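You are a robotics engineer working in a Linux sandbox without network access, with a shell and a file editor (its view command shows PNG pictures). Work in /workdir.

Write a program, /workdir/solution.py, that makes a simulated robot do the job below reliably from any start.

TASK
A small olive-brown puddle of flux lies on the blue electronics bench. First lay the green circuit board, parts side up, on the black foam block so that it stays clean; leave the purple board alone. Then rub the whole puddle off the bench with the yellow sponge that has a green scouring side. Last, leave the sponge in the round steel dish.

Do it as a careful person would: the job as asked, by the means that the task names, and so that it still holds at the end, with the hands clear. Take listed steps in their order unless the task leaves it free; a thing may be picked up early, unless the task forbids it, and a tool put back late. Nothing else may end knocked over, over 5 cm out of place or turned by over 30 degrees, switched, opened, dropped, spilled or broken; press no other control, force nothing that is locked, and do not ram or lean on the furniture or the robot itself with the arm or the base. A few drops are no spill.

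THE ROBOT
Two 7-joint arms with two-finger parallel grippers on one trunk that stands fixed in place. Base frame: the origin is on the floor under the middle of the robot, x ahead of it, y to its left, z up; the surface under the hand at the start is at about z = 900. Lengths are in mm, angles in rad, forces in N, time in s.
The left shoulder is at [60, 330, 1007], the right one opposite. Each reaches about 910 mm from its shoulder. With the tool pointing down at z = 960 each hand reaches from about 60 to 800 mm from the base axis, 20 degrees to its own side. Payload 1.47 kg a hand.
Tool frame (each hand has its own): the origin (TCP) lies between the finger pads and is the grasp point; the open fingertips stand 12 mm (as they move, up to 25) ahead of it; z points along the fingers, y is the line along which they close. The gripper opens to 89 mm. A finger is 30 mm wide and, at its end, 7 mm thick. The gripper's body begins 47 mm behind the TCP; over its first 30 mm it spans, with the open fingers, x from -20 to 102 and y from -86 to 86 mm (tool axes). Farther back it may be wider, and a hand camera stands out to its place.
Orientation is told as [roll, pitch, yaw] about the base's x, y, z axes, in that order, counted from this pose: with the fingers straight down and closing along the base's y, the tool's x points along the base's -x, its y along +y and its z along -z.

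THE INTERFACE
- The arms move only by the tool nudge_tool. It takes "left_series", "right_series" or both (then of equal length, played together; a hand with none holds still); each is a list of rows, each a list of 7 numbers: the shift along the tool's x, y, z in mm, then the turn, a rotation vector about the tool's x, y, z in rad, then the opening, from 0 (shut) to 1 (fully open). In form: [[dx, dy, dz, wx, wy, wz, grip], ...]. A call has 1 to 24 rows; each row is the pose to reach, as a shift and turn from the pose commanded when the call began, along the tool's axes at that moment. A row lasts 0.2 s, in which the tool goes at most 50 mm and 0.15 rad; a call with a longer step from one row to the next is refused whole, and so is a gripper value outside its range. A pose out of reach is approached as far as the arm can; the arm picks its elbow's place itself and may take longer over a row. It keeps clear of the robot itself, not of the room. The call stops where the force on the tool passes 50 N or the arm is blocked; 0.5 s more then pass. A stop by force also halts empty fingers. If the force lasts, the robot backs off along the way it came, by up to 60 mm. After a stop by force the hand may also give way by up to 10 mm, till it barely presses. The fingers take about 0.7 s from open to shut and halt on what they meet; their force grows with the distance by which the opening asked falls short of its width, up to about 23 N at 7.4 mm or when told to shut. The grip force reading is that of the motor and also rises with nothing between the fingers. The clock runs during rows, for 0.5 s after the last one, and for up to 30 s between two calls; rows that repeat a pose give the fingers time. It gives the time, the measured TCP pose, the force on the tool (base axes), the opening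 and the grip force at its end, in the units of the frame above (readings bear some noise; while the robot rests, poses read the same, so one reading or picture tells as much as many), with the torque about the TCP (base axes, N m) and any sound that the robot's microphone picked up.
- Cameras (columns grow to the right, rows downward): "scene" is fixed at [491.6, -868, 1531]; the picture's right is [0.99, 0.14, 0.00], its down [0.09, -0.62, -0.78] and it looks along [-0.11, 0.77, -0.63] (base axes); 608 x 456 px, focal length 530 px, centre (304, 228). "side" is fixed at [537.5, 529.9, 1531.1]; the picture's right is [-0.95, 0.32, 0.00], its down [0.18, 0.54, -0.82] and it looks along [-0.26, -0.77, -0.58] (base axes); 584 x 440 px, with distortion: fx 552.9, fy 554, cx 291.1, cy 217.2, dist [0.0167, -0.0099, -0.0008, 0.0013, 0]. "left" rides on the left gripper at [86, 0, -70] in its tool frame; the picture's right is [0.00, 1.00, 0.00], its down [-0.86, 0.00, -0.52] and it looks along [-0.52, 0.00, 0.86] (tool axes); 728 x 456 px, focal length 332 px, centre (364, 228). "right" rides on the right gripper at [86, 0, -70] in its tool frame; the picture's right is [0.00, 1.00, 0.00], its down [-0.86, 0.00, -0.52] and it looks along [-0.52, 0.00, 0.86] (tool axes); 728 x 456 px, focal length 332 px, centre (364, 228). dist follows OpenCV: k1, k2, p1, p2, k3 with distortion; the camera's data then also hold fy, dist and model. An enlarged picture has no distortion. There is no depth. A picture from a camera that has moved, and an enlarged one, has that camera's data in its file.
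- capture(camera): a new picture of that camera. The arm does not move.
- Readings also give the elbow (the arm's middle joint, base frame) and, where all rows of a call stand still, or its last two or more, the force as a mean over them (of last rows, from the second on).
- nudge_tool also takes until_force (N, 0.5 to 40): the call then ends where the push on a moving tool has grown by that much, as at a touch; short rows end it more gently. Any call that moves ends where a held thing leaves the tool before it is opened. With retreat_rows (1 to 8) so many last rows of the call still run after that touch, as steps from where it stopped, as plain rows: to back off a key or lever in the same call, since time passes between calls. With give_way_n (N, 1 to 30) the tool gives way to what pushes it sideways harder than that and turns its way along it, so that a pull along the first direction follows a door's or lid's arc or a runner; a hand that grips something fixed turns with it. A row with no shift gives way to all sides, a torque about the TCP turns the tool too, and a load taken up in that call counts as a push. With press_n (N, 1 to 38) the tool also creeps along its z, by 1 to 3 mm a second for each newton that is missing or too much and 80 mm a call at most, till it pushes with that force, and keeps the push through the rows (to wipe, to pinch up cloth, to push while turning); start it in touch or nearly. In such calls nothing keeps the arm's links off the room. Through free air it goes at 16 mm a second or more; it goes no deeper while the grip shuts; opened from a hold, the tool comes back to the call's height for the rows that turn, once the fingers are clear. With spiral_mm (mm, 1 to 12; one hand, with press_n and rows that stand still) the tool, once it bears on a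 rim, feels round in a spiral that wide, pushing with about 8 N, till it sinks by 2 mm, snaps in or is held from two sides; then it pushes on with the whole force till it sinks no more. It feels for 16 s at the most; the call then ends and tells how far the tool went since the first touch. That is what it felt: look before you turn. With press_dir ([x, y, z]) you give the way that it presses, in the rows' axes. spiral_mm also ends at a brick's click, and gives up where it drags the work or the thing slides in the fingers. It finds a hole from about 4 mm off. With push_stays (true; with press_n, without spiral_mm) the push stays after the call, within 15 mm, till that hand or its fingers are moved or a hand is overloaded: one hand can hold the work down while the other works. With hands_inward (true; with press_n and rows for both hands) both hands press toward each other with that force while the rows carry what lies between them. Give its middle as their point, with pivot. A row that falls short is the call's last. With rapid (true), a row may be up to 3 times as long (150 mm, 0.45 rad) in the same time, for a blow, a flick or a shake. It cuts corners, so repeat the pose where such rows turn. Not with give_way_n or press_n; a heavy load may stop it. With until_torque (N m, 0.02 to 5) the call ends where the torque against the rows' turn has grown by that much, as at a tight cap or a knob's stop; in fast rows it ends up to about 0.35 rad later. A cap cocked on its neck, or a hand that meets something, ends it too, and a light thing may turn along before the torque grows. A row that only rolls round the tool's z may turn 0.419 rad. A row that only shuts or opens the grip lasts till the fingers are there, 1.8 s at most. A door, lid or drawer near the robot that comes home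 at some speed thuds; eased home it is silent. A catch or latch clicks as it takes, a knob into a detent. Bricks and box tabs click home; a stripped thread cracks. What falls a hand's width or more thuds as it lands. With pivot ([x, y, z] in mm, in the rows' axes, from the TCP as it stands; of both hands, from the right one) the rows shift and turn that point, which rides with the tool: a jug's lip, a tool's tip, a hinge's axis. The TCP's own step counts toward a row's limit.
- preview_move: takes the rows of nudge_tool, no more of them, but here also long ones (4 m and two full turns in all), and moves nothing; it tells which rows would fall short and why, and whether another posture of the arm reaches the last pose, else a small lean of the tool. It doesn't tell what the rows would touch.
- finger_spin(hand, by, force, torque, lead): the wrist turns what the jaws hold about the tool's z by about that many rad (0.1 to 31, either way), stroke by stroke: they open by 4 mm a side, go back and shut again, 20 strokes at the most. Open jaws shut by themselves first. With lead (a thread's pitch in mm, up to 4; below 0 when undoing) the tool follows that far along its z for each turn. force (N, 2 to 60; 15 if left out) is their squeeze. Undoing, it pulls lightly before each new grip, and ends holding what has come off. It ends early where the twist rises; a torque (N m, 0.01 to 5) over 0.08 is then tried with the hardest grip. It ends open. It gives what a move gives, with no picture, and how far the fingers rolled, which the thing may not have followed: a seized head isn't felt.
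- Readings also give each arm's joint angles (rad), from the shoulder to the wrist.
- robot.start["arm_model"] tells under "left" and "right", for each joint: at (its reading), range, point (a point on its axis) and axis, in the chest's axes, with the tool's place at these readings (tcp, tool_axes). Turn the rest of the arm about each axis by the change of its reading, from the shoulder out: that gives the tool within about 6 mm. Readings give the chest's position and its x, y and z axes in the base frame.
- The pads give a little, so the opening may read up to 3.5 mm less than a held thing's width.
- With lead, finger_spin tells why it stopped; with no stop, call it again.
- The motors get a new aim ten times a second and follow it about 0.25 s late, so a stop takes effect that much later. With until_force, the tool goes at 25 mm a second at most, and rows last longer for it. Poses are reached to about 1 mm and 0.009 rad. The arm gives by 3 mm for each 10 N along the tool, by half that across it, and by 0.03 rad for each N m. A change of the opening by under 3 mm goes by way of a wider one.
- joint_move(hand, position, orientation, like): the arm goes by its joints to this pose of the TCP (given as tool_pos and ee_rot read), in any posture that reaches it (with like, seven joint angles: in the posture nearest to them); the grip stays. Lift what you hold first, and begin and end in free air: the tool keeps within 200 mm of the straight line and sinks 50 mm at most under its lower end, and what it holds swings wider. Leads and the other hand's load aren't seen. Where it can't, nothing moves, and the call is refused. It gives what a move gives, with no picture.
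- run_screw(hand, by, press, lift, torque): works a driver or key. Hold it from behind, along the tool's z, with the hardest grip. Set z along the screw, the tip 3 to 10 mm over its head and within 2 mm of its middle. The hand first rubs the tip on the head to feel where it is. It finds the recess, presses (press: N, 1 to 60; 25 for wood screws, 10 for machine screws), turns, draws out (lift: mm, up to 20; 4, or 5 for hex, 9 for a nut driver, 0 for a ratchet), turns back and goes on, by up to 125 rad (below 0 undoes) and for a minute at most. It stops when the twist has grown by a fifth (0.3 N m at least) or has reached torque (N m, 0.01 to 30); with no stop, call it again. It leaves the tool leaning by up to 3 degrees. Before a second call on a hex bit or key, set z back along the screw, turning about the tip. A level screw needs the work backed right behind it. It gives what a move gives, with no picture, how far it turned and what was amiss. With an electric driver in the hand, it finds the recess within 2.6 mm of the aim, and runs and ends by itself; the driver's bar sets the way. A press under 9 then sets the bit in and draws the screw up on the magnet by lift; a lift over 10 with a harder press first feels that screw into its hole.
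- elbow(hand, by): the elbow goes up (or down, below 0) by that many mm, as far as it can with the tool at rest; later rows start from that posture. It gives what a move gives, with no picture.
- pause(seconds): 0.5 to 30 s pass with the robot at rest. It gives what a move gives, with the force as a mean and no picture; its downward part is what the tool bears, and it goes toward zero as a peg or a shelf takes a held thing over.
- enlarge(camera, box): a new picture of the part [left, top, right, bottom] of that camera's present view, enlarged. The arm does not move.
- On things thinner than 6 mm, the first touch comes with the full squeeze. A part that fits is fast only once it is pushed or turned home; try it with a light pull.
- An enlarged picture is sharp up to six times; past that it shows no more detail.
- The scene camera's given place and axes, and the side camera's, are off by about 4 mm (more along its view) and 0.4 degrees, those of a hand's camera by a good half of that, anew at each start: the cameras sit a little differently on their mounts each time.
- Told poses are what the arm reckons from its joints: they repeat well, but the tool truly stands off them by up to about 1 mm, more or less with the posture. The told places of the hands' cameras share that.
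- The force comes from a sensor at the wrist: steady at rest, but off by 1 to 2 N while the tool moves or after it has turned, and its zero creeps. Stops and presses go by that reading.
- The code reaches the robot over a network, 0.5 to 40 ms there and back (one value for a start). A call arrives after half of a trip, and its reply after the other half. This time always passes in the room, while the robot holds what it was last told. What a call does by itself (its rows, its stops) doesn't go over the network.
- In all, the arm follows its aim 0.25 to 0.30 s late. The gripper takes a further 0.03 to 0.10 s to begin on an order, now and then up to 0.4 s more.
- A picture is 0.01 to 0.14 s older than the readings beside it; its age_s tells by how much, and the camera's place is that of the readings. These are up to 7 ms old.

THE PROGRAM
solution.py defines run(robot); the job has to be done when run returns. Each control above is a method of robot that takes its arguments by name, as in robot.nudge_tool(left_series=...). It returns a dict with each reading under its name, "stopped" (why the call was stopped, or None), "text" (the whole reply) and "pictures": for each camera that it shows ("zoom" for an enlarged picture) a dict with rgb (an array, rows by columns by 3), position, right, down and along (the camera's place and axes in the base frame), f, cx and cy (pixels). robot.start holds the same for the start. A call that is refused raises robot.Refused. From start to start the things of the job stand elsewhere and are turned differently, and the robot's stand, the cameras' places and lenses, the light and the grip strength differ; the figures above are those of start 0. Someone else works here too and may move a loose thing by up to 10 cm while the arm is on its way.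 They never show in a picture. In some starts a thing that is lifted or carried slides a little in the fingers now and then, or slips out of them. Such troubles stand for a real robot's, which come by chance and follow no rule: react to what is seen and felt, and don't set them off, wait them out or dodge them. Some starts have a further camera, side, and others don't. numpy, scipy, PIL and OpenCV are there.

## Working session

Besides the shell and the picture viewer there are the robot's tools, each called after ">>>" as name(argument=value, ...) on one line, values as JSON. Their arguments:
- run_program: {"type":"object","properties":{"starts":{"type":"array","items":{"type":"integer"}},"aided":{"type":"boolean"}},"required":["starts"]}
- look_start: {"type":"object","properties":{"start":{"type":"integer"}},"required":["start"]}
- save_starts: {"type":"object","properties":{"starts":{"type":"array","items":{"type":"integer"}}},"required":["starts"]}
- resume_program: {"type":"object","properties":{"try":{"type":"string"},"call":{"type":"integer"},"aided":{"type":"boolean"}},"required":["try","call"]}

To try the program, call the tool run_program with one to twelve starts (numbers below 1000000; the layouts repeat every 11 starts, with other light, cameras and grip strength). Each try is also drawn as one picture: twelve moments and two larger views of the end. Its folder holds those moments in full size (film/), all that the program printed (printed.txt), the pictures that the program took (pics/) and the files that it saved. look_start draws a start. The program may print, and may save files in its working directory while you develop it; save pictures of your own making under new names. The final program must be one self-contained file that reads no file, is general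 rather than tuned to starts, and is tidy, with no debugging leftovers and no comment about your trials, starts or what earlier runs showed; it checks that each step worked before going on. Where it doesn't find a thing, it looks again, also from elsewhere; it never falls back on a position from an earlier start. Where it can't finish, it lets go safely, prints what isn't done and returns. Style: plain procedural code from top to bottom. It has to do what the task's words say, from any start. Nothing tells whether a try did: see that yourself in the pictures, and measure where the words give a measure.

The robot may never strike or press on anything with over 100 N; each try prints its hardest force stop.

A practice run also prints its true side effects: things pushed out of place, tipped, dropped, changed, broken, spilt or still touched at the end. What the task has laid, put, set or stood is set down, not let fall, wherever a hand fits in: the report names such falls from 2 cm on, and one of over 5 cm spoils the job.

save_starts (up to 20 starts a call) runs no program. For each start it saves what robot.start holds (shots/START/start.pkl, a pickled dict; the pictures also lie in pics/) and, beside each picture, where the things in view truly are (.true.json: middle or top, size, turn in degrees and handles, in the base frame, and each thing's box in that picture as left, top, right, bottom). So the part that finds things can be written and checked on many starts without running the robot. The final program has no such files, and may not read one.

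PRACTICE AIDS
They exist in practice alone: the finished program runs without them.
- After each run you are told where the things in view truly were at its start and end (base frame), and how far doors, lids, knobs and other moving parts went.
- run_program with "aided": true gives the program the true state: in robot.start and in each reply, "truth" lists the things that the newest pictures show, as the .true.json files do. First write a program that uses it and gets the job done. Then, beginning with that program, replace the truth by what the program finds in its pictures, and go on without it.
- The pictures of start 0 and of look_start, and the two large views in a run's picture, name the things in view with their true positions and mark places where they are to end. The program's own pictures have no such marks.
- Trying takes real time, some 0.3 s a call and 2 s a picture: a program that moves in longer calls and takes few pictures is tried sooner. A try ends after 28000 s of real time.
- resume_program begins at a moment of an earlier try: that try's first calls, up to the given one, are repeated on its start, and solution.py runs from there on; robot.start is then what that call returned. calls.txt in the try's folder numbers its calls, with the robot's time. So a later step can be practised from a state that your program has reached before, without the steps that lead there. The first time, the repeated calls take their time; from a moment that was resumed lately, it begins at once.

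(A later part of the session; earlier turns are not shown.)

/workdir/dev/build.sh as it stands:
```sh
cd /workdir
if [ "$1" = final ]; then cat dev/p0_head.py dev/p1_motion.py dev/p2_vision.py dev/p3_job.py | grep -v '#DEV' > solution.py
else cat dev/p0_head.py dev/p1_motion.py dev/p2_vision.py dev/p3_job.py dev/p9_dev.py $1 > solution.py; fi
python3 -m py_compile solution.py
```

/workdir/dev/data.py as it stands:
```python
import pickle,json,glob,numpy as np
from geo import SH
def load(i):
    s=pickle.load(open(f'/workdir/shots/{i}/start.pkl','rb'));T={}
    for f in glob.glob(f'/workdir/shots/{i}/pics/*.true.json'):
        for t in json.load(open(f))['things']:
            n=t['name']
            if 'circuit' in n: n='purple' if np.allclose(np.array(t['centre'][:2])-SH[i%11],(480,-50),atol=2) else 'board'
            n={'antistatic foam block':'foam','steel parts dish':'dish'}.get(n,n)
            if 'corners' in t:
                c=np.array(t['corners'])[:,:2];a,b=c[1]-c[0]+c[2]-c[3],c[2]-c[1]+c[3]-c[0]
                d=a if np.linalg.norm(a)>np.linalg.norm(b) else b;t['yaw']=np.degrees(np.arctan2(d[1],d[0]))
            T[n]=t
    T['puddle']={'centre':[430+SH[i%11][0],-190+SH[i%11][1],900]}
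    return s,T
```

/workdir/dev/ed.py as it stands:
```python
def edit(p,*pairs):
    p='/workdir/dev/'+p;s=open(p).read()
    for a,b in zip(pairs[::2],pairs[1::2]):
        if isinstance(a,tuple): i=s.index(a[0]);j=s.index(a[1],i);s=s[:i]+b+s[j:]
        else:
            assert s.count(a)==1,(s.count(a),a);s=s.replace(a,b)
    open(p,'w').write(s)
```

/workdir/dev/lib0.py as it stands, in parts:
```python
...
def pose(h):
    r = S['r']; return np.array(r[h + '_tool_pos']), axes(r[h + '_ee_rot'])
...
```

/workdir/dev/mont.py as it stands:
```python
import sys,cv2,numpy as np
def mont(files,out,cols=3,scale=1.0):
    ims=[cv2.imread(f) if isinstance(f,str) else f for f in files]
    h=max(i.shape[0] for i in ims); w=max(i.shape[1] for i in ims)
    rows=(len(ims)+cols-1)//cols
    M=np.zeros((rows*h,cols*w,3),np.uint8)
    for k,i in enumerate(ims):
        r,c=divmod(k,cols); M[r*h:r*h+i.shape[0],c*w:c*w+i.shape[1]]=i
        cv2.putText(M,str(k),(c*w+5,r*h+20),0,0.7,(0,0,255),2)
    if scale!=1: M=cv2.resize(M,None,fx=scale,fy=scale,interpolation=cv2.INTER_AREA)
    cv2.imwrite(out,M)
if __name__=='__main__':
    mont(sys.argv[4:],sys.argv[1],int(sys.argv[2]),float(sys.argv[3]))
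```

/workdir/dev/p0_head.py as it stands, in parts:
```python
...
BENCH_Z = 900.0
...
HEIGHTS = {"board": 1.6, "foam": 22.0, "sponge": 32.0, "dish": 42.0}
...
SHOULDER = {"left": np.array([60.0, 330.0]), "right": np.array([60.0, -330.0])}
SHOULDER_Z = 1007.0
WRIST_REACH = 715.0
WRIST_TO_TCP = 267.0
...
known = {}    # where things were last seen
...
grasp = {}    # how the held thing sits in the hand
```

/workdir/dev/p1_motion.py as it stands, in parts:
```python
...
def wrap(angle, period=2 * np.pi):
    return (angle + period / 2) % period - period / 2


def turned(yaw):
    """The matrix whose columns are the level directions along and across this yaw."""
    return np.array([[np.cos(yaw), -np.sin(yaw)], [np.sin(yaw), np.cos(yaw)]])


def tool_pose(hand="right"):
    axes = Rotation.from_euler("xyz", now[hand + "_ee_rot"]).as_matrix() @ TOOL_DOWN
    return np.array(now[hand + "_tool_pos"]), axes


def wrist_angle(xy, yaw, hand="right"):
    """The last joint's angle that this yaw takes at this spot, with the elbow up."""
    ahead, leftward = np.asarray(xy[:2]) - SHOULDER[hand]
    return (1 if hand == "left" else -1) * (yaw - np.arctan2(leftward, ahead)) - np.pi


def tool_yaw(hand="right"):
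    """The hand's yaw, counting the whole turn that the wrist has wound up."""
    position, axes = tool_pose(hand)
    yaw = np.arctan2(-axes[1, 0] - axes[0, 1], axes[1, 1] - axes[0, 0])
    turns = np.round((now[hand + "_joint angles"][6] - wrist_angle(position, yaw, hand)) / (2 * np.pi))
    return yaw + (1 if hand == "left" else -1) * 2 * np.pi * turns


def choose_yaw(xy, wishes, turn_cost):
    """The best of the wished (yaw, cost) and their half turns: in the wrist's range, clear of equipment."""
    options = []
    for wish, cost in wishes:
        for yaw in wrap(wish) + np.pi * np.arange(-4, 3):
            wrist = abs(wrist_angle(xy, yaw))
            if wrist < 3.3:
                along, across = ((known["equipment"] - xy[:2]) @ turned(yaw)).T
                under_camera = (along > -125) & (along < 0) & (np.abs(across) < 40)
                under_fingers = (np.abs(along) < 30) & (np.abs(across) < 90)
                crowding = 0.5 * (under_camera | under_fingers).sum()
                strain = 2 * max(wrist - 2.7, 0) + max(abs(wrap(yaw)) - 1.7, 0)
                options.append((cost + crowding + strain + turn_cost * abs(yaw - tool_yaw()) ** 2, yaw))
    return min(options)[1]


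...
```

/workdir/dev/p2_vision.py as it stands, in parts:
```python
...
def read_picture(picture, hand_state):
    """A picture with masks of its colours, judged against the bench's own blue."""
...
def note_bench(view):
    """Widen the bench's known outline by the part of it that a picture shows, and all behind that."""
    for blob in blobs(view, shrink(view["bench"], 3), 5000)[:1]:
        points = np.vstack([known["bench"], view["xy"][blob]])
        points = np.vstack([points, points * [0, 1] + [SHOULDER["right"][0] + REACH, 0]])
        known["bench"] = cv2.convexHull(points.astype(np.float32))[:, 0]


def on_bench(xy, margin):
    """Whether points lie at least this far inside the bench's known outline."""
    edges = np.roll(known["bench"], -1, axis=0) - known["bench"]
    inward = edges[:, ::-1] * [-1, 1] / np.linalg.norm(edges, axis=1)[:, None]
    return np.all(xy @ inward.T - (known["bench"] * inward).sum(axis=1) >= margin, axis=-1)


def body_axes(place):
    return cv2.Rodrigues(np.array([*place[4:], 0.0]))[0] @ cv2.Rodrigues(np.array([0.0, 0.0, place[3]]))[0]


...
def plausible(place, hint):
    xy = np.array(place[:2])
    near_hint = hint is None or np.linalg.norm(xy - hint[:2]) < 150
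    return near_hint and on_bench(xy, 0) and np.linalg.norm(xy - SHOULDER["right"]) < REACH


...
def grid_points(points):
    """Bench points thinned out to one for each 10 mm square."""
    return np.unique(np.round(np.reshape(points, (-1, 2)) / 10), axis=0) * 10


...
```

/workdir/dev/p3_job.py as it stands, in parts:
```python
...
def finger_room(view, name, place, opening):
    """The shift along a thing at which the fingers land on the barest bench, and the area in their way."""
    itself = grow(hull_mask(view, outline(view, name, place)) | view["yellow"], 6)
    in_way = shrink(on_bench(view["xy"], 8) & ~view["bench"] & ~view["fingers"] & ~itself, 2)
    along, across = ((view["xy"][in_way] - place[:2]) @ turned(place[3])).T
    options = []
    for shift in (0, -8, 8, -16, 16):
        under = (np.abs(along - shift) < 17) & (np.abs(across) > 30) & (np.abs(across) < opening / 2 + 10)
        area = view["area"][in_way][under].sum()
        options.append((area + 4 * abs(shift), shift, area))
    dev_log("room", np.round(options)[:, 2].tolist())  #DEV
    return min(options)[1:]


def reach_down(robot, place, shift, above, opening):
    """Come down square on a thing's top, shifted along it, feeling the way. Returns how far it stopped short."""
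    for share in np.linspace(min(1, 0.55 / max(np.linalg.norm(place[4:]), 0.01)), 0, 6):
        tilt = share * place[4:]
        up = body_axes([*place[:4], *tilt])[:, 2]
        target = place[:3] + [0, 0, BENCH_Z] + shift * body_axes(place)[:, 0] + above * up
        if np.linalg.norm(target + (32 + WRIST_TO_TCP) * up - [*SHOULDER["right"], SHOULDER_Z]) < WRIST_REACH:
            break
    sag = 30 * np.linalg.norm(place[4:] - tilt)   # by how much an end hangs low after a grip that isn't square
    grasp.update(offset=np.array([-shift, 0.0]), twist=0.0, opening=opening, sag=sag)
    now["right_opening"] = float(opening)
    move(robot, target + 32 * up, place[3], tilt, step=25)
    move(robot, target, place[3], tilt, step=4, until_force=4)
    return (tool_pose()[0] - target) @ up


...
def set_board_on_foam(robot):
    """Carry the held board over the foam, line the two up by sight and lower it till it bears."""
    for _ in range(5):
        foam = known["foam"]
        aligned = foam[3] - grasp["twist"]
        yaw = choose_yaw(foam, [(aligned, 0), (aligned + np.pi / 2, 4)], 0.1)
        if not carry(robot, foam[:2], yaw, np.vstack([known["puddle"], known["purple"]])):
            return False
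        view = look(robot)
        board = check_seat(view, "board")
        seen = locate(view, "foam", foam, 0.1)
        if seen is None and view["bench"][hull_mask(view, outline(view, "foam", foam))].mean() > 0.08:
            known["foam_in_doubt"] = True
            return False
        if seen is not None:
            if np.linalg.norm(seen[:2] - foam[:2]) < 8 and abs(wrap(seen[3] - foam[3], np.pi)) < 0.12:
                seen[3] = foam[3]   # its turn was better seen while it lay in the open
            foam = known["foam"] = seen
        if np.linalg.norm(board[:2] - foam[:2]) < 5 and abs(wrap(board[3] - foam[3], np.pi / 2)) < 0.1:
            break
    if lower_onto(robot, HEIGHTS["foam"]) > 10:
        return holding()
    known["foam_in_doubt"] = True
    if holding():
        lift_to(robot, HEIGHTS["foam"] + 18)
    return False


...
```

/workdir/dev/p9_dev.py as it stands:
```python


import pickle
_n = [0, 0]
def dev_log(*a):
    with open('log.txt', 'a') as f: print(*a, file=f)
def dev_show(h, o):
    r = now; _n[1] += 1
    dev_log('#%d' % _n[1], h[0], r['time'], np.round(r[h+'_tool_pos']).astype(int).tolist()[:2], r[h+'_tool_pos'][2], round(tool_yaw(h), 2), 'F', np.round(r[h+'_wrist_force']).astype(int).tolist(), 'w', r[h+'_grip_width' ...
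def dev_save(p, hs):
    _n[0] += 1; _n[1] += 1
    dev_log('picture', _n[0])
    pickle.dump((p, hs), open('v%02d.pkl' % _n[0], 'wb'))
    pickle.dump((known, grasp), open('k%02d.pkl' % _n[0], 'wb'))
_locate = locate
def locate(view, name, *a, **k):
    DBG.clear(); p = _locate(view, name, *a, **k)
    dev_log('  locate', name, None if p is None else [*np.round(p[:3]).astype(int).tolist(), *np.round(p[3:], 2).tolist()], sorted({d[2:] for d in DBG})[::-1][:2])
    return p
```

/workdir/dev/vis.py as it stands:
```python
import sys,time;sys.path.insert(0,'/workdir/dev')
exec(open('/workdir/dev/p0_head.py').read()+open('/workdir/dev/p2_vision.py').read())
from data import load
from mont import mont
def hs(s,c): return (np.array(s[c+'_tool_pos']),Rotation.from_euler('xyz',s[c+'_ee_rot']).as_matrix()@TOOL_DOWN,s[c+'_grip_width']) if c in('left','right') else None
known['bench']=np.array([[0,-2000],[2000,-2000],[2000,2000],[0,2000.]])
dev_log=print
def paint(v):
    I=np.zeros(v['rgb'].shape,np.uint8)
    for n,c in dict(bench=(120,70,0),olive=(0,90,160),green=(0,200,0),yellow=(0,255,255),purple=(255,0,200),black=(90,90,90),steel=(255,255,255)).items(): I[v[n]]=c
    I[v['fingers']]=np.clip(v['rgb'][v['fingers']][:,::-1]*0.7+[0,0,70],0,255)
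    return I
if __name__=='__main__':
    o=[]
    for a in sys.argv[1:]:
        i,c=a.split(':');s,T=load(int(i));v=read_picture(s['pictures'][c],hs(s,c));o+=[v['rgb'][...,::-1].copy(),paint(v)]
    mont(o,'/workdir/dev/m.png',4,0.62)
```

View /workdir/dev/m.png

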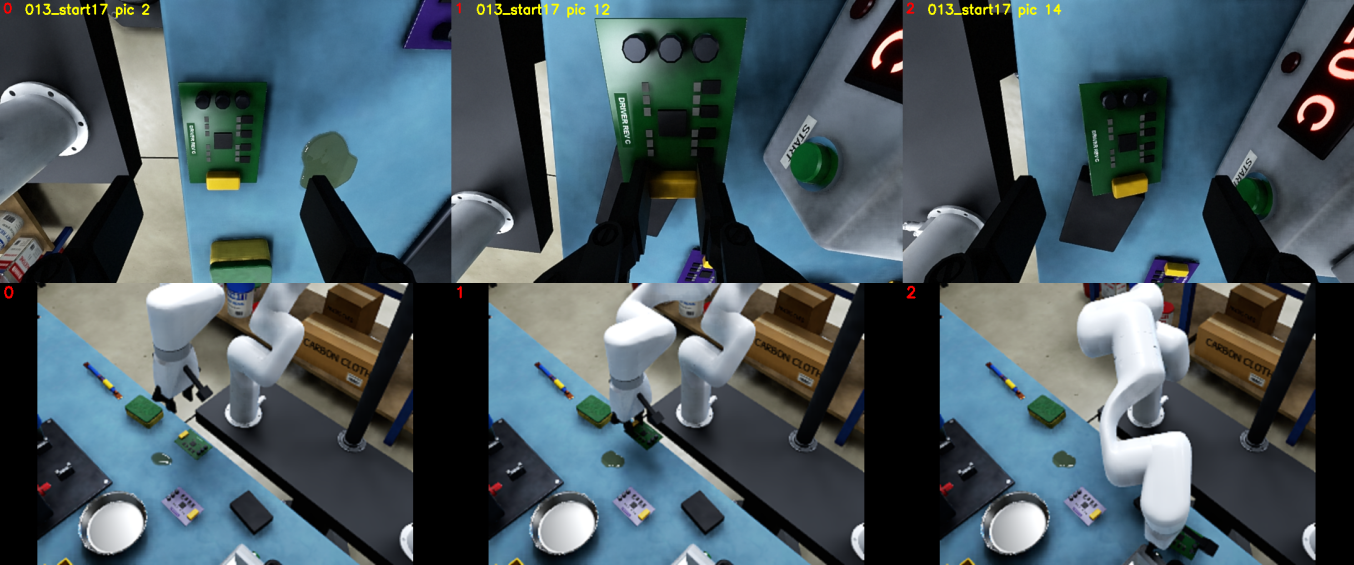

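```bash
cd /workdir/dev; export OMP_NUM_THREADS=1; python3 - <<'E'
import pickle,glob
from vis import *
def front(y):
    x=np.arange(0,500.);m=on_bench(np.stack([x,0*x+y],1),0);return int(x[m][0]) if m.any() else None
for d in sorted(glob.glob('/workdir/runs/01[0-3]_*')):
    i=int(d.split('start')[1]);s,T=load(i);e=T['foam']['centre'][0]-79;out=[]
    for c in ('left','right'):
        known['bench']=grid_points([]);note_bench(read_picture(s['pictures'][c],hs(s,c)));f=front(-200);out.append(f and int(f-e))
    known['bench']=grid_points([])
    for f in sorted(glob.glob(d+'/v*.pkl'))[:12]: note_bench(read_picture(*pickle.load(open(f,'rb'))));out.append(int(front(-200)-e))
    print(d[-11:],out)
E
```

```text
/010_start0 [3, -10, -13, -13, -13, -13, -13, -13, -13, -13, -13, -13, -13, -13]
/010_start1 [39, 16, -6, -6, -6, -6, -6, -6, -6, -6, -6, -6, -6]
010_start11 [1, -9, -10, -10, -10, -10, -10, -10, -10, -10, -10, -10, -10]
010_start12 [38, -3, -13, -13, -13, -13, -13, -13, -13, -13, -13, -13, -13]
010_start14 [0, 6, -13, -13, -13, -13, -13, -13, -13, -13, -13, -13, -13, -13]
/010_start8 [37, -3, -10, -10, -10, -10, -10, -10, -10, -10, -10, -10, -10]
/011_start3 [0, -2, -12, -12, -12, -12, -12, -12, -12, -12, -12, -12, -12, -12]
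/011_start7 [4, -9, -12, -12, -12, -12, -12, -12, -12, -12, -12, -12, -12, -12]
/012_start3 [0, -2, -13, -13, -13, -13, -13, -13, -13, -13, -13, -13, -13, -13]
/012_start6 [2, -9, -11, -11, -11, -11, -11, -11, -11, -11, -11, -11, -11, -11]
/012_start7 [4, -9, -12, -12, -12, -12, -12, -12, -12, -12, -12, -12, -12, -12]
013_start17 [-17, 24, -10, -10, -10, -10, -10, -10, -10, -10, -10, -10, -10, -10]
013_start18 [1, 3, -13, -13, -13, -13, -13, -13, -13, -13, -13, -13, -13, -13]
```

```bash
cd /workdir/dev; python3 - <<'E'
from ed import edit
edit('p2_vision.py','on_bench(view["xy"], 8)','on_bench(view["xy"], 25)','on_bench(xy, 0)','on_bench(xy, 10)')
edit('p1_motion.py',
('def choose_yaw(','                strain ='),
'''def crowding(xy, yaw):
    """How many points of equipment lie under the hand's body and camera at this pose."""
    along, across = ((known["equipment"] - xy[:2]) @ turned(yaw)).T
    under_camera = (along > -125) & (along < 0) & (np.abs(across) < 40)
    under_fingers = (np.abs(along) < 30) & (np.abs(across) < 90)
    return (under_camera | under_fingers).sum()


def choose_yaw(xy, wishes, turn_cost):
    """The best of the wished (yaw, cost) and their half turns: in the wrist's range, clear of equipment."""
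    options = []
    for wish, cost in wishes:
        for yaw in wrap(wish) + np.pi * np.arange(-4, 3):
            wrist = abs(wrist_angle(xy, yaw))
            if wrist < 3.3:
''',
'''                options.append((cost + crowding + strain + turn_cost * abs(yaw - tool_yaw()) ** 2, yaw))''',
'''                turning = turn_cost * (yaw - tool_yaw()) ** 2
                options.append((cost + crowding(xy, yaw) / 2 + strain + turning, yaw))''')
edit('p3_job.py','on_bench(view["xy"], 8)','on_bench(view["xy"], 25)',
('def reach_down(','    sag = 30'),
'''def reach_down(robot, place, shift, above, opening):
    """Come down on a thing's top, shifted along it, feeling the way. Returns how far it stopped short.

    The tool tilts with a leaning thing, as far as the arm's reach and the equipment nearby allow.
    """
    most_tilt = 0.15 if grasp.pop("blocked", False) else 0.55
    for share in np.linspace(min(1, most_tilt / max(np.linalg.norm(place[4:]), 0.01)), 0, 6):
        tilt = share * place[4:]
        up = body_axes([*place[:4], *tilt])[:, 2]
        target = place[:3] + [0, 0, BENCH_Z] + shift * body_axes(place)[:, 0] + above * up
        wrist = target + (32 + WRIST_TO_TCP) * up - [*SHOULDER["right"], SHOULDER_Z]
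        has_room = crowding(target + 80 * up, place[3]) <= crowding(target, place[3]) + 4
        if has_room and np.linalg.norm(wrist) < WRIST_REACH:
            break
''',
'''    return (tool_pose()[0] - target) @ up
''','''    short = (tool_pose()[0] - target) @ up
    grasp["blocked"] = short > 8 and np.linalg.norm(tilt) > 0.16
    return short
''',
'HEIGHTS["foam"]) > 10:','HEIGHTS["foam"]) > HEIGHTS["foam"] - 8:')
E
cd ..; grep -h -B1 -E 'w (72|73|45|46)\.. 0' runs/01[0-3]*/log.txt | grep -E 'w (59|60|27|28)' | awk '{print $6, $13}' | sort -k2,2n -k1,1n | tr '\n' ';'; bash dev/build.sh
```

```text
930.6 27.9;931.1 27.9;943.5 27.9;949.3 27.9;949.3 27.9;951.9 27.9;952.7 27.9;953.4 27.9;974.6 27.9;975.7 27.9;976.5 27.9;976.5 27.9;976.6 27.9;976.7 27.9;930.9 28.1;948.7 28.1;955.1 28.1;949.3 28.3;949.9 28.5;940.5 59.8;941.3 60.0;941.4 60.0;941.8 60.0;957.3 60.1;
```

>>> run_program(starts=[15,16,17,19,20,21])

```text
start 15: the program ran to its end; ended at 113 s after 65 calls; force stops 0; side effects: none; picture: runs/014_start15/film.png
truly, at the start (base frame, mm): unsoldered circuit board middle [322.0, -83.0, 909.0], turned 57.0 degrees; antistatic foam block middle [330.0, 30.0, 911.0]; sponge middle [442.0, -567.0, 916.0]; parts dish top [573.0, -123.0, 914.0], turned 96.0 degrees; reflow plate start key middle [415.0, 115.0, 955.0], slid to -0.0 (shut 0.0, open 4.0); unsoldered circuit board middle [430.0, -100.0, 909.0], turned 90.0 degrees; reflow plate lid middle [519.0, 200.0, 1020.0], turned to -0.0 degrees (shut 0.0, open 95.0); steel parts dish middle [573.0, -123.0, 921.0], turned 96.0 degrees; blue battery link shrink sleeve middle [322.0, -560.0, 909.0], slid to -0.0 (shut 0.0, open 40.0); hot air stand power switch middle [643.0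, -330.0, 970.0], turned to 0.0 degrees (shut 0.0, open 90.0); crimped battery link middle [320.0, -600.0, 908.0], turned 87.0 degrees; hot air stand heat dial middle [643.0, -410.0, 975.0], turned to 0.0 degrees (shut 0.0, open 180.0); strip fuse middle [745.0, 33.0, 908.0], turned 179.0 degrees; bin of fuses middle [770.0, 0.0, 937.0], turned -90.0 degrees
truly, at the end (base frame, mm): unsoldered circuit board middle [330.0, 32.0, 931.0], turned 82.0 degrees; antistatic foam block middle [330.0, 30.0, 911.0]; sponge middle [572.0, -122.0, 930.0]; parts dish top [573.0, -123.0, 914.0], turned 96.0 degrees; unsoldered circuit board middle [430.0, -100.0, 909.0], turned 90.0 degrees; steel parts dish middle [573.0, -123.0, 921.0], turned 96.0 degrees; reflow plate start key middle [415.0, 115.0, 955.0], slid to -0.0 (shut 0.0, open 4.0); calculator middle [460.0, 470.0, 910.0], turned -100.0 degrees; reflow plate lid middle [519.0, 200.0, 1020.0], turned to -0.0 degrees (shut 0.0, open 95.0); hot air stand power switch middle [643.0, -330.0, 970.0], turned to 0.0 degrees (shut 0.0, open 90.0); label printer print key middle [510.0, 680.0, 1035.0], slid to -0.0 (shut 0.0, open 4.0); hot air stand heat dial middle [643.0, -410.0, 975.0], turned to 0.0 degrees (shut 0.0, open 180.0)
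truly, parts that move: reflow plate start key slides from 0 (shut) to 4 (open) mm: -0 at the start, -0 to -0 on the way, -0 at the end; reflow plate lid turns from 0 (shut) to 95 (open) degrees: -0 at the start, -0 to -0 on the way, -0 at the end; blue battery link shrink sleeve slides from 0 (shut) to 40 (open) mm: -0 at the start, -0 to -0 on the way, -0 at the end; hot air stand power switch turns from 0 (shut) to 90 (open) degrees: 0 at the start, 0 to 0 on the way, 0 at the end; hot air stand heat dial turns from 0 (shut) to 180 (open) degrees: 0 at the start, 0 to 0 on the way, 0 at the end; label printer print key slides from 0 (shut) to 4 (open) mm: -0 at the start, -0 to -0 on the way, -0 at the end; drivers drawer slides from 0 (shut) to 396 (open) mm: 0 at the start, 0 to 0 on the way, 0 at the end
Done: lay the green board on the foam
Done: rub off the puddle
Done: leave the sponge in the dish

start 16: the program ran to its end; ended at 115 s after 64 calls; force stops 0; side effects: none; picture: runs/014_start16/film.png
truly, at the start (base frame, mm): unsoldered circuit board middle [294.0, -73.0, 909.0], turned 145.0 degrees; antistatic foam block middle [330.0, 30.0, 911.0]; sponge middle [281.0, -422.0, 916.0]; parts dish top [573.0, -73.0, 914.0], turned 99.0 degrees; reflow plate start key middle [415.0, 115.0, 955.0], slid to -0.0 (shut 0.0, open 4.0); reflow plate lid middle [519.0, 200.0, 1020.0], turned to -0.0 degrees (shut 0.0, open 95.0); unsoldered circuit board middle [430.0, -100.0, 909.0], turned 90.0 degrees; blue battery link shrink sleeve middle [322.0, -560.0, 909.0], slid to -0.0 (shut 0.0, open 40.0); steel parts dish middle [573.0, -73.0, 921.0], turned 99.0 degrees; crimped battery link middle [320.0, -600.0, 908.0],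 turned 87.0 degrees; hot air stand power switch middle [643.0, -330.0, 970.0], turned to 0.0 degrees (shut 0.0, open 90.0); hot air stand heat dial middle [643.0, -410.0, 975.0], turned to 0.0 degrees (shut 0.0, open 180.0); strip fuse middle [745.0, 32.0, 908.0], turned 179.0 degrees
truly, at the end (base frame, mm): unsoldered circuit board middle [332.0, 34.0, 930.0], turned 83.0 degrees; antistatic foam block middle [330.0, 30.0, 911.0]; sponge middle [571.0, -74.0, 930.0]; parts dish top [573.0, -73.0, 914.0], turned 99.0 degrees; unsoldered circuit board middle [430.0, -100.0, 909.0], turned 90.0 degrees; reflow plate start key middle [415.0, 115.0, 955.0], slid to -0.0 (shut 0.0, open 4.0); steel parts dish middle [573.0, -73.0, 921.0], turned 99.0 degrees; reflow plate lid middle [519.0, 200.0, 1020.0], turned to -0.0 degrees (shut 0.0, open 95.0); calculator middle [460.0, 470.0, 910.0], turned -100.0 degrees; label printer print key middle [510.0, 680.0, 1035.0], slid to -0.0 (shut 0.0, open 4.0); hot air stand power switch middle [643.0, -330.0, 970.0], turned to 0.0 degrees (shut 0.0, open 90.0)
truly, parts that move: reflow plate start key slides from 0 (shut) to 4 (open) mm: -0 at the start, -0 to -0 on the way, -0 at the end; reflow plate lid turns from 0 (shut) to 95 (open) degrees: -0 at the start, -0 to -0 on the way, -0 at the end; blue battery link shrink sleeve slides from 0 (shut) to 40 (open) mm: -0 at the start, -0 to -0 on the way, -0 at the end; hot air stand power switch turns from 0 (shut) to 90 (open) degrees: 0 at the start, 0 to 0 on the way, 0 at the end; hot air stand heat dial turns from 0 (shut) to 180 (open) degrees: 0 at the start, 0 to 0 on the way, 0 at the end; label printer print key slides from 0 (shut) to 4 (open) mm: -0 at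 the start, -0 to -0 on the way, -0 at the end
Done: lay the green board on the foam
Done: rub off the puddle
Done: leave the sponge in the dish

start 17: the program ran to its end; ended at 114 s after 66 calls; force stops 0; side effects: none; picture: runs/014_start17/film.png
truly, at the start (base frame, mm): unsoldered circuit board middle [339.0, -263.0, 909.0], turned -89.0 degrees; antistatic foam block middle [380.0, -20.0, 911.0]; sponge middle [364.0, -443.0, 916.0]; parts dish top [624.0, -217.0, 914.0], turned -113.0 degrees; blue battery link shrink sleeve middle [372.0, -610.0, 909.0], slid to -0.0 (shut 0.0, open 40.0); crimped battery link middle [370.0, -650.0, 908.0], turned 87.0 degrees; reflow plate start key middle [465.0, 65.0, 955.0], slid to -0.0 (shut 0.0, open 4.0); reflow plate lid middle [569.0, 150.0, 1020.0], turned to -0.0 degrees (shut 0.0, open 95.0); unsoldered circuit board middle [480.0, -150.0, 909.0], turned 90.0 degrees; hot air stand heat dial middle [693.0, -460.0, 975.0], turned to 0.0 degrees (shut 0.0, open 180.0); hot air stand power switch middle [693.0, -380.0, 970.0], turned to 0.0 degrees (shut 0.0, open 90.0); steel parts dish middle [624.0, -217.0, 921.0], turned -113.0 degrees; pliers middle [652.0, -773.0, 908.0], turned 160.0 degrees
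truly, at the end (base frame, mm): unsoldered circuit board middle [380.0, -20.0, 931.0], turned -97.0 degrees; antistatic foam block middle [380.0, -20.0, 911.0]; sponge middle [622.0, -219.0, 930.0]; parts dish top [624.0, -217.0, 914.0], turned -113.0 degrees; unsoldered circuit board middle [480.0, -150.0, 909.0], turned 90.0 degrees; steel parts dish middle [624.0, -217.0, 921.0], turned -113.0 degrees; reflow plate start key middle [465.0, 65.0, 955.0], slid to -0.0 (shut 0.0, open 4.0); calculator middle [510.0, 420.0, 910.0], turned -100.0 degrees; hot air stand power switch middle [693.0, -380.0, 970.0], turned to 0.0 degrees (shut 0.0, open 90.0); reflow plate lid middle [569.0, 150.0, 1020.0], turned to -0.0 degrees (shut 0.0, open 95.0); hot air stand heat dial middle [693.0, -460.0, 975.0], turned to 0.0 degrees (shut 0.0, open 180.0)
truly, parts that move: blue battery link shrink sleeve slides from 0 (shut) to 40 (open) mm: -0 at the start, -0 to -0 on the way, -0 at the end; reflow plate start key slides from 0 (shut) to 4 (open) mm: -0 at the start, -0 to -0 on the way, -0 at the end; reflow plate lid turns from 0 (shut) to 95 (open) degrees: -0 at the start, -0 to -0 on the way, -0 at the end; hot air stand heat dial turns from 0 (shut) to 180 (open) degrees: 0 at the start, 0 to 0 on the way, 0 at the end; hot air stand power switch turns from 0 (shut) to 90 (open) degrees: 0 at the start, 0 to 0 on the way, 0 at the end
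Done: lay the green board on the foam
Done: rub off the puddle
Done: leave the sponge in the dish

start 19: the program ran to its end; ended at 117 s after 66 calls; force stops 0; side effects: none; picture: runs/014_start19/film.png
truly, at the start (base frame, mm): unsoldered circuit board middle [307.0, -127.0, 909.0], turned 53.0 degrees; antistatic foam block middle [330.0, -20.0, 911.0]; sponge middle [415.0, -563.0, 916.0]; parts dish top [576.0, -248.0, 914.0], turned 162.0 degrees; reflow plate start key middle [415.0, 65.0, 955.0], slid to -0.0 (shut 0.0, open 4.0); blue battery link shrink sleeve middle [322.0, -610.0, 909.0], slid to -0.0 (shut 0.0, open 40.0); unsoldered circuit board middle [430.0, -150.0, 909.0], turned 90.0 degrees; crimped battery link middle [320.0, -650.0, 908.0], turned 87.0 degrees; reflow plate lid middle [519.0, 150.0, 1020.0], turned to -0.0 degrees (shut 0.0, open 95.0); hot air stand heat dial middle [643.0, -460.0, 975.0], turned to 0.0 degrees (shut 0.0, open 180.0); hot air stand power switch middle [643.0, -380.0, 970.0], turned to 0.0 degrees (shut 0.0, open 90.0); steel parts dish middle [576.0, -248.0, 921.0], turned 162.0 degrees
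truly, at the end (base frame, mm): unsoldered circuit board middle [330.0, -22.0, 931.0], turned 83.0 degrees; antistatic foam block middle [330.0, -20.0, 911.0]; sponge middle [576.0, -250.0, 930.0]; parts dish top [576.0, -248.0, 914.0], turned 162.0 degrees; unsoldered circuit board middle [430.0, -150.0, 909.0], turned 90.0 degrees; steel parts dish middle [576.0, -248.0, 921.0], turned 162.0 degrees; hot air stand power switch middle [643.0, -380.0, 970.0], turned to 0.0 degrees (shut 0.0, open 90.0); calculator middle [460.0, 420.0, 910.0], turned -100.0 degrees; reflow plate start key middle [415.0, 65.0, 955.0], slid to -0.0 (shut 0.0, open 4.0); hot air stand heat dial middle [643.0, -460.0, 975.0], turned to 0.0 degrees (shut 0.0, open 180.0); reflow plate lid middle [519.0, 150.0, 1020.0], turned to -0.0 degrees (shut 0.0, open 95.0)
truly, parts that move: reflow plate start key slides from 0 (shut) to 4 (open) mm: -0 at the start, -0 to -0 on the way, -0 at the end; blue battery link shrink sleeve slides from 0 (shut) to 40 (open) mm: -0 at the start, -0 to -0 on the way, -0 at the end; reflow plate lid turns from 0 (shut) to 95 (open) degrees: -0 at the start, -0 to -0 on the way, -0 at the end; hot air stand heat dial turns from 0 (shut) to 180 (open) degrees: 0 at the start, 0 to 0 on the way, 0 at the end; hot air stand power switch turns from 0 (shut) to 90 (open) degrees: 0 at the start, 0 to 0 on the way, 0 at the end; lug crimper ram slides from 0 (shut) to 57 (open) mm: -0 at the start, -0 to -0 on the way, -0 at the end; drivers drawer slides from 0 (shut) to 396 (open) mm: 0 at the start, 0 to 0 on the way, 0 at the end
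Done: lay the green board on the foam
Done: rub off the puddle
Done: leave the sponge in the dish

start 20: the program ran to its end; ended at 120 s after 69 calls; force stops 0; side effects: none; picture: runs/014_start20/film.png
truly, at the start (base frame, mm): unsoldered circuit board middle [345.0, -151.0, 909.0], turned -107.0 degrees; antistatic foam block middle [330.0, -20.0, 911.0]; sponge middle [289.0, -402.0, 916.0]; parts dish top [597.0, -108.0, 914.0], turned 87.0 degrees; reflow plate start key middle [415.0, 65.0, 955.0], slid to -0.0 (shut 0.0, open 4.0); unsoldered circuit board middle [430.0, -150.0, 909.0], turned 90.0 degrees; reflow plate lid middle [519.0, 150.0, 1020.0], turned to -0.0 degrees (shut 0.0, open 95.0); blue battery link shrink sleeve middle [322.0, -610.0, 909.0], slid to -0.0 (shut 0.0, open 40.0); steel parts dish middle [597.0, -108.0, 921.0], turned 87.0 degrees; crimped battery link middle [320.0, -650.0, 908.0], turned 87.0 degrees; hot air stand heat dial middle [643.0, -460.0, 975.0], turned to 0.0 degrees (shut 0.0, open 180.0); hot air stand power switch middle [643.0, -380.0, 970.0], turned to 0.0 degrees (shut 0.0, open 90.0); strip fuse middle [745.0, -18.0, 908.0], turned 179.0 degrees; pliers middle [602.0, -773.0, 908.0], turned 160.0 degrees; bin of fuses middle [770.0, -50.0, 937.0], turned -90.0 degrees; bin of relays middle [770.0, -170.0, 937.0], turned -90.0 degrees
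truly, at the end (base frame, mm): unsoldered circuit board middle [330.0, -22.0, 931.0], turned -97.0 degrees; antistatic foam block middle [330.0, -20.0, 911.0]; sponge middle [595.0, -105.0, 930.0]; parts dish top [597.0, -108.0, 914.0], turned 87.0 degrees; unsoldered circuit board middle [430.0, -150.0, 909.0], turned 90.0 degrees; reflow plate start key middle [415.0, 65.0, 955.0], slid to -0.0 (shut 0.0, open 4.0); reflow plate lid middle [519.0, 150.0, 1020.0], turned to -0.0 degrees (shut 0.0, open 95.0); steel parts dish middle [597.0, -108.0, 921.0], turned 87.0 degrees; calculator middle [460.0, 420.0, 910.0], turned -100.0 degrees; label printer print key middle [510.0, 630.0, 1035.0], slid to -0.0 (shut 0.0, open 4.0); hot air stand power switch middle [643.0, -380.0, 970.0], turned to 0.0 degrees (shut 0.0, open 90.0); strip fuse middle [745.0, -18.0, 908.0], turned 179.0 degrees
truly, parts that move: reflow plate start key slides from 0 (shut) to 4 (open) mm: -0 at the start, -0 to -0 on the way, -0 at the end; reflow plate lid turns from 0 (shut) to 95 (open) degrees: -0 at the start, -0 to -0 on the way, -0 at the end; blue battery link shrink sleeve slides from 0 (shut) to 40 (open) mm: -0 at the start, -0 to -0 on the way, -0 at the end; hot air stand heat dial turns from 0 (shut) to 180 (open) degrees: 0 at the start, 0 to 0 on the way, 0 at the end; hot air stand power switch turns from 0 (shut) to 90 (open) degrees: 0 at the start, 0 to 0 on the way, 0 at the end; label printer print key slides from 0 (shut) to 4 (open) mm: -0 at the start, -0 to -0 on the way, -0 at the end
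Done: lay the green board on the foam
Done: rub off the puddle
Done: leave the sponge in the dish

start 21: the program ran to its end; ended at 120 s after 68 calls; force stops 0; side effects: none; picture: runs/014_start21/film.png
truly, at the start (base frame, mm): unsoldered circuit board middle [295.0, -64.0, 909.0], turned 175.0 degrees; antistatic foam block middle [330.0, 30.0, 911.0]; sponge middle [444.0, -524.0, 916.0]; parts dish top [576.0, -179.0, 914.0], turned -26.0 degrees; reflow plate start key middle [415.0, 115.0, 955.0], slid to -0.0 (shut 0.0, open 4.0); reflow plate lid middle [519.0, 200.0, 1020.0], turned to -0.0 degrees (shut 0.0, open 95.0); unsoldered circuit board middle [430.0, -100.0, 909.0], turned 90.0 degrees; steel parts dish middle [576.0, -179.0, 921.0], turned -26.0 degrees; blue battery link shrink sleeve middle [322.0, -560.0, 909.0], slid to -0.0 (shut 0.0, open 40.0); crimped battery link middle [320.0, -600.0, 908.0], turned 87.0 degrees; strip fuse middle [745.0, 32.0, 908.0], turned 179.0 degrees; hot air stand heat dial middle [643.0, -410.0, 975.0], turned to 0.0 degrees (shut 0.0, open 180.0); bin of fuses middle [770.0, 0.0, 937.0], turned -90.0 degrees; hot air stand power switch middle [643.0, -330.0, 970.0], turned to 0.0 degrees (shut 0.0, open 90.0); bin of relays middle [770.0, -120.0, 937.0], turned -90.0 degrees; relay middle [789.0, -92.0, 916.0], turned -179.0 degrees
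truly, at the end (base frame, mm): unsoldered circuit board middle [331.0, 32.0, 931.0], turned 82.0 degrees; antistatic foam block middle [330.0, 30.0, 911.0]; sponge middle [578.0, -178.0, 930.0]; parts dish top [576.0, -179.0, 914.0], turned -26.0 degrees; unsoldered circuit board middle [430.0, -100.0, 909.0], turned 90.0 degrees; steel parts dish middle [576.0, -179.0, 921.0], turned -26.0 degrees; hot air stand power switch middle [643.0, -330.0, 970.0], turned to 0.0 degrees (shut 0.0, open 90.0); calculator middle [460.0, 470.0, 910.0], turned -100.0 degrees; reflow plate start key middle [415.0, 115.0, 955.0], slid to -0.0 (shut 0.0, open 4.0); reflow plate lid middle [519.0, 200.0, 1020.0], turned to -0.0 degrees (shut 0.0, open 95.0); hot air stand heat dial middle [643.0, -410.0, 975.0], turned to 0.0 degrees (shut 0.0, open 180.0); label printer print key middle [510.0, 680.0, 1035.0], slid to -0.0 (shut 0.0, open 4.0)
truly, parts that move: reflow plate start key slides from 0 (shut) to 4 (open) mm: -0 at the start, -0 to -0 on the way, -0 at the end; reflow plate lid turns from 0 (shut) to 95 (open) degrees: -0 at the start, -0 to -0 on the way, -0 at the end; blue battery link shrink sleeve slides from 0 (shut) to 40 (open) mm: -0 at the start, -0 to -0 on the way, -0 at the end; hot air stand heat dial turns from 0 (shut) to 180 (open) degrees: 0 at the start, 0 to 0 on the way, 0 at the end; hot air stand power switch turns from 0 (shut) to 90 (open) degrees: 0 at the start, 0 to 0 on the way, 0 at the end; label printer print key slides from 0 (shut) to 4 (open) mm: -0 at the start, -0 to -0 on the way, -0 at the end; drivers drawer slides from 0 (shut) to 396 (open) mm: 0 at the start, 0 to 0 on the way, 0 at the end
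Done: lay the green board on the foam
Done: rub off the puddle
Done: leave the sponge in the dish
```

```bash
cd /workdir && ls runs && wc -l dev/p*.py solution.py && cat dev/build.sh
```

```text
002_start0
003_start0
004_start0
005_start0
007_start0
007_start1
008_start2
008_start3
008_start4
008_start5
009_start10
009_start13
009_start6
009_start7
009_start8
009_start9
010_start0
010_start1
010_start11
010_start12
010_start14
010_start8
011_start3
011_start7
012_start3
012_start6
012_start7
013_start17
013_start18
014_start15
014_start16
014_start17
014_start19
014_start20
014_start21
   43 dev/p0_head.py
  127 dev/p1_motion.py
  318 dev/p2_vision.py
  485 dev/p3_job.py
   19 dev/p9_dev.py
  992 solution.py
 1984 total
cd /workdir
if [ "$1" = final ]; then cat dev/p0_head.py dev/p1_motion.py dev/p2_vision.py dev/p3_job.py | grep -v '#DEV' > solution.py
else cat dev/p0_head.py dev/p1_motion.py dev/p2_vision.py dev/p3_job.py dev/p9_dev.py $1 > solution.py; fi
python3 -m py_compile solution.py
```

```bash
cd /workdir && cat dev/p0_head.py dev/p1_motion.py
```

```text
"""Lay the green board on the foam, rub the flux off the bench, leave the sponge in the dish.

The right hand does the work and finds things with its own camera; the left one stands aside.
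Lengths are in mm, angles in rad, forces in N, all in the base frame. Heights count from the bench.
A thing's place is [x, y, height, yaw, tilt about x, tilt about y] of the middle of its top face.
"""
import cv2
import numpy as np
from scipy import ndimage
from scipy.optimize import minimize
from scipy.spatial.transform import Rotation

BENCH_Z = 900.0
BENCH_RGB = np.array([90.0, 140.0, 175.0])   # pictures are balanced to give the bench this colour

# Length, width, thickness and corner radius of the part by which each thing is recognised:
# the bare board, the whole foam block, the sponge's green layer and the dish's rim.
SHAPES = {"board": (91, 61, 1.6, 0.5), "foam": (88, 58, 22, 2),
          "sponge": (91, 61, 10, 7), "dish": (149, 149, 0, 74.5)}
HEIGHTS = {"board": 1.6, "foam": 22.0, "sponge": 32.0, "dish": 42.0}
CONNECTOR_OFFSET = 37.0                      # from the board's middle to a grip on its yellow connector
CONNECTOR_WIDTH = 28.0

FULL_OPENING = 89.0
TOOL_DOWN = np.diag([-1.0, 1.0, -1.0])
SHOULDER = {"left": np.array([60.0, 330.0]), "right": np.array([60.0, -330.0])}
SHOULDER_Z = 1007.0
WRIST_REACH = 715.0
WRIST_TO_TCP = 267.0
REACH = 770.0                                # things are sought within this distance of the shoulder
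TRAVEL_HEIGHT = 140.0
OVER_RIM = 62.0                              # height at which the sponge crosses the rim of the dish
SURVEY_HEIGHT = 280.0
SURVEY_SPOTS = [(290, -120), (290, -430), (380, -250), (290, 60), (270, -650)]

SPONGE_SQUEEZE = 40.0                        # opening asked for while holding the sponge
RUB_FORCE = 6.0

now = {}      # the robot's latest readings, and the opening last asked of each hand
known = {}    # where things were last seen
camera = {}   # how the right hand's camera truly sits on its mount
rest = {}     # for each thing, a free spot where it can be put down
grasp = {}    # how the held thing sits in the hand


# ---------------------------------------------------------------- moving

def wrap(angle, period=2 * np.pi):
    return (angle + period / 2) % period - period / 2


def turned(yaw):
    """The matrix whose columns are the level directions along and across this yaw."""
    return np.array([[np.cos(yaw), -np.sin(yaw)], [np.sin(yaw), np.cos(yaw)]])


def tool_pose(hand="right"):
    axes = Rotation.from_euler("xyz", now[hand + "_ee_rot"]).as_matrix() @ TOOL_DOWN
    return np.array(now[hand + "_tool_pos"]), axes


def wrist_angle(xy, yaw, hand="right"):
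    """The last joint's angle that this yaw takes at this spot, with the elbow up."""
    ahead, leftward = np.asarray(xy[:2]) - SHOULDER[hand]
    return (1 if hand == "left" else -1) * (yaw - np.arctan2(leftward, ahead)) - np.pi


def tool_yaw(hand="right"):
    """The hand's yaw, counting the whole turn that the wrist has wound up."""
    position, axes = tool_pose(hand)
    yaw = np.arctan2(-axes[1, 0] - axes[0, 1], axes[1, 1] - axes[0, 0])
    turns = np.round((now[hand + "_joint angles"][6] - wrist_angle(position, yaw, hand)) / (2 * np.pi))
    return yaw + (1 if hand == "left" else -1) * 2 * np.pi * turns


def crowding(xy, yaw):
    """How many points of equipment lie under the hand's body and camera at this pose."""
    along, across = ((known["equipment"] - xy[:2]) @ turned(yaw)).T
    under_camera = (along > -125) & (along < 0) & (np.abs(across) < 40)
    under_fingers = (np.abs(along) < 30) & (np.abs(across) < 90)
    return (under_camera | under_fingers).sum()


def choose_yaw(xy, wishes, turn_cost):
    """The best of the wished (yaw, cost) and their half turns: in the wrist's range, clear of equipment."""
    options = []
    for wish, cost in wishes:
        for yaw in wrap(wish) + np.pi * np.arange(-4, 3):
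            wrist = abs(wrist_angle(xy, yaw))
            if wrist < 3.3:
                strain = 2 * max(wrist - 2.7, 0) + max(abs(wrap(yaw)) - 1.7, 0)
                turning = turn_cost * (yaw - tool_yaw()) ** 2
                options.append((cost + crowding(xy, yaw) / 2 + strain + turning, yaw))
    return min(options)[1]


def lean_to_reach(target, hand):
    """The outward tilt of the tool that keeps the wrist within the arm's reach; mostly none."""
    outward = np.asarray(target[:2]) - SHOULDER[hand]
    wrist_height = target[2] + WRIST_TO_TCP - SHOULDER_Z
    excess = np.linalg.norm(outward) - np.sqrt(WRIST_REACH ** 2 - wrist_height ** 2)
    return np.clip(excess / WRIST_TO_TCP, 0, 0.45) * np.array([outward[1], -outward[0]]) / np.linalg.norm(outward)


def nudge(robot, steps, hand="right", **options):
    """Play rows of shifts and turns with the opening last asked. Returns why it stopped, or None."""
    rows = [[*map(float, step), now[hand + "_opening"] / FULL_OPENING] for step in steps]
    now.update(robot.nudge_tool(**{hand + "_series": rows}, **options))
    dev_show(hand, options)  #DEV
    return now["stopped"]


def set_opening(robot, opening):
    now["right_opening"] = float(opening)
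    nudge(robot, [np.zeros(6)] * 3)


def move(robot, target, yaw=None, tilt=None, step=45.0, hand="right", **options):
    """Go straight to a pose, easing in and out unless feeling for a touch. Returns why it stopped, or None."""
    start, axes = tool_pose(hand)
    start_tilt = np.array([axes[1, 2], -axes[0, 2]])
    start_tilt /= np.sinc(np.arcsin(np.linalg.norm(start_tilt)) / np.pi)
    first = np.array([*start, tool_yaw(hand), *start_tilt])
    tilt = lean_to_reach(target, hand) if tilt is None else tilt
    way = np.array([*target, first[3] if yaw is None else yaw, *tilt]) - first
    count = max(np.linalg.norm(way[:3]) / step, np.linalg.norm(way[3:]) / 0.13, 1)
    if "until_force" in options:
        shares = np.linspace(0, 1, int(np.ceil(count)) + 1)[1:]
    else:
        speeds = [0.3, 0.7, *np.ones(max(int(np.ceil(count)) - 2, 0)), 0.7, 0.3]
        shares = np.cumsum(speeds) / np.sum(speeds)
    for part in np.array_split(shares, (len(shares) + 21) // 22):
        position, axes = tool_pose(hand)
        steps = []
        for pose in first + part[:, None] * way:
            turn = Rotation.from_matrix(axes.T @ body_axes(pose) @ TOOL_DOWN)
            steps.append([*(axes.T @ (pose[:3] - position)), *turn.as_rotvec()])
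        if nudge(robot, steps, hand, **options):
            return now["stopped"]
        if np.linalg.norm(tool_pose(hand)[0] - pose[:3]) > 5 or abs(tool_yaw(hand) - pose[3]) > 0.02:
            if "until_force" not in options:
                nudge(robot, [np.zeros(6)] * 2, hand)
            if np.linalg.norm(tool_pose(hand)[0] - pose[:3]) > 5 or abs(tool_yaw(hand) - pose[3]) > 0.02:
                dev_log("fell short", pose.round(2).tolist())  #DEV
                return "fell short"
    return None


def go_to_height(robot, height, step=45.0):
    return move(robot, [*tool_pose()[0][:2], BENCH_Z + height], step=step)


def travel(robot, target, yaw):
    """Take the empty hand to a pose, passing over the loose things. Wide turns are made near the robot."""
    position = tool_pose()[0]
    roll = wrist_angle(target, yaw) - wrist_angle(position, tool_yaw())
    if np.linalg.norm(position[:2] - target[:2]) > 25 or abs(roll) > 0.3:
        level = max(target[2], BENCH_Z + TRAVEL_HEIGHT)
        if position[2] < BENCH_Z + TRAVEL_HEIGHT - 10:
            go_to_height(robot, TRAVEL_HEIGHT)
        if abs(roll) > 2.0 and abs(yaw - tool_yaw()) > 2.4:
            move(robot, [min(position[0], 330), position[1], max(level, position[2])])
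            roll = wrist_angle(target, yaw) - wrist_angle(tool_pose()[0], tool_yaw())
            rolls = np.linspace(0, roll / 3, int(abs(roll) / 3 / 0.35) + 2)[1:]
            for _ in range(3):
                nudge(robot, [[0, 0, 0, 0, 0, angle] for angle in rolls])
        stop = move(robot, [*target[:2], level], yaw)
        if stop or level == target[2]:
            return stop
    return move(robot, target, yaw, step=30)
```

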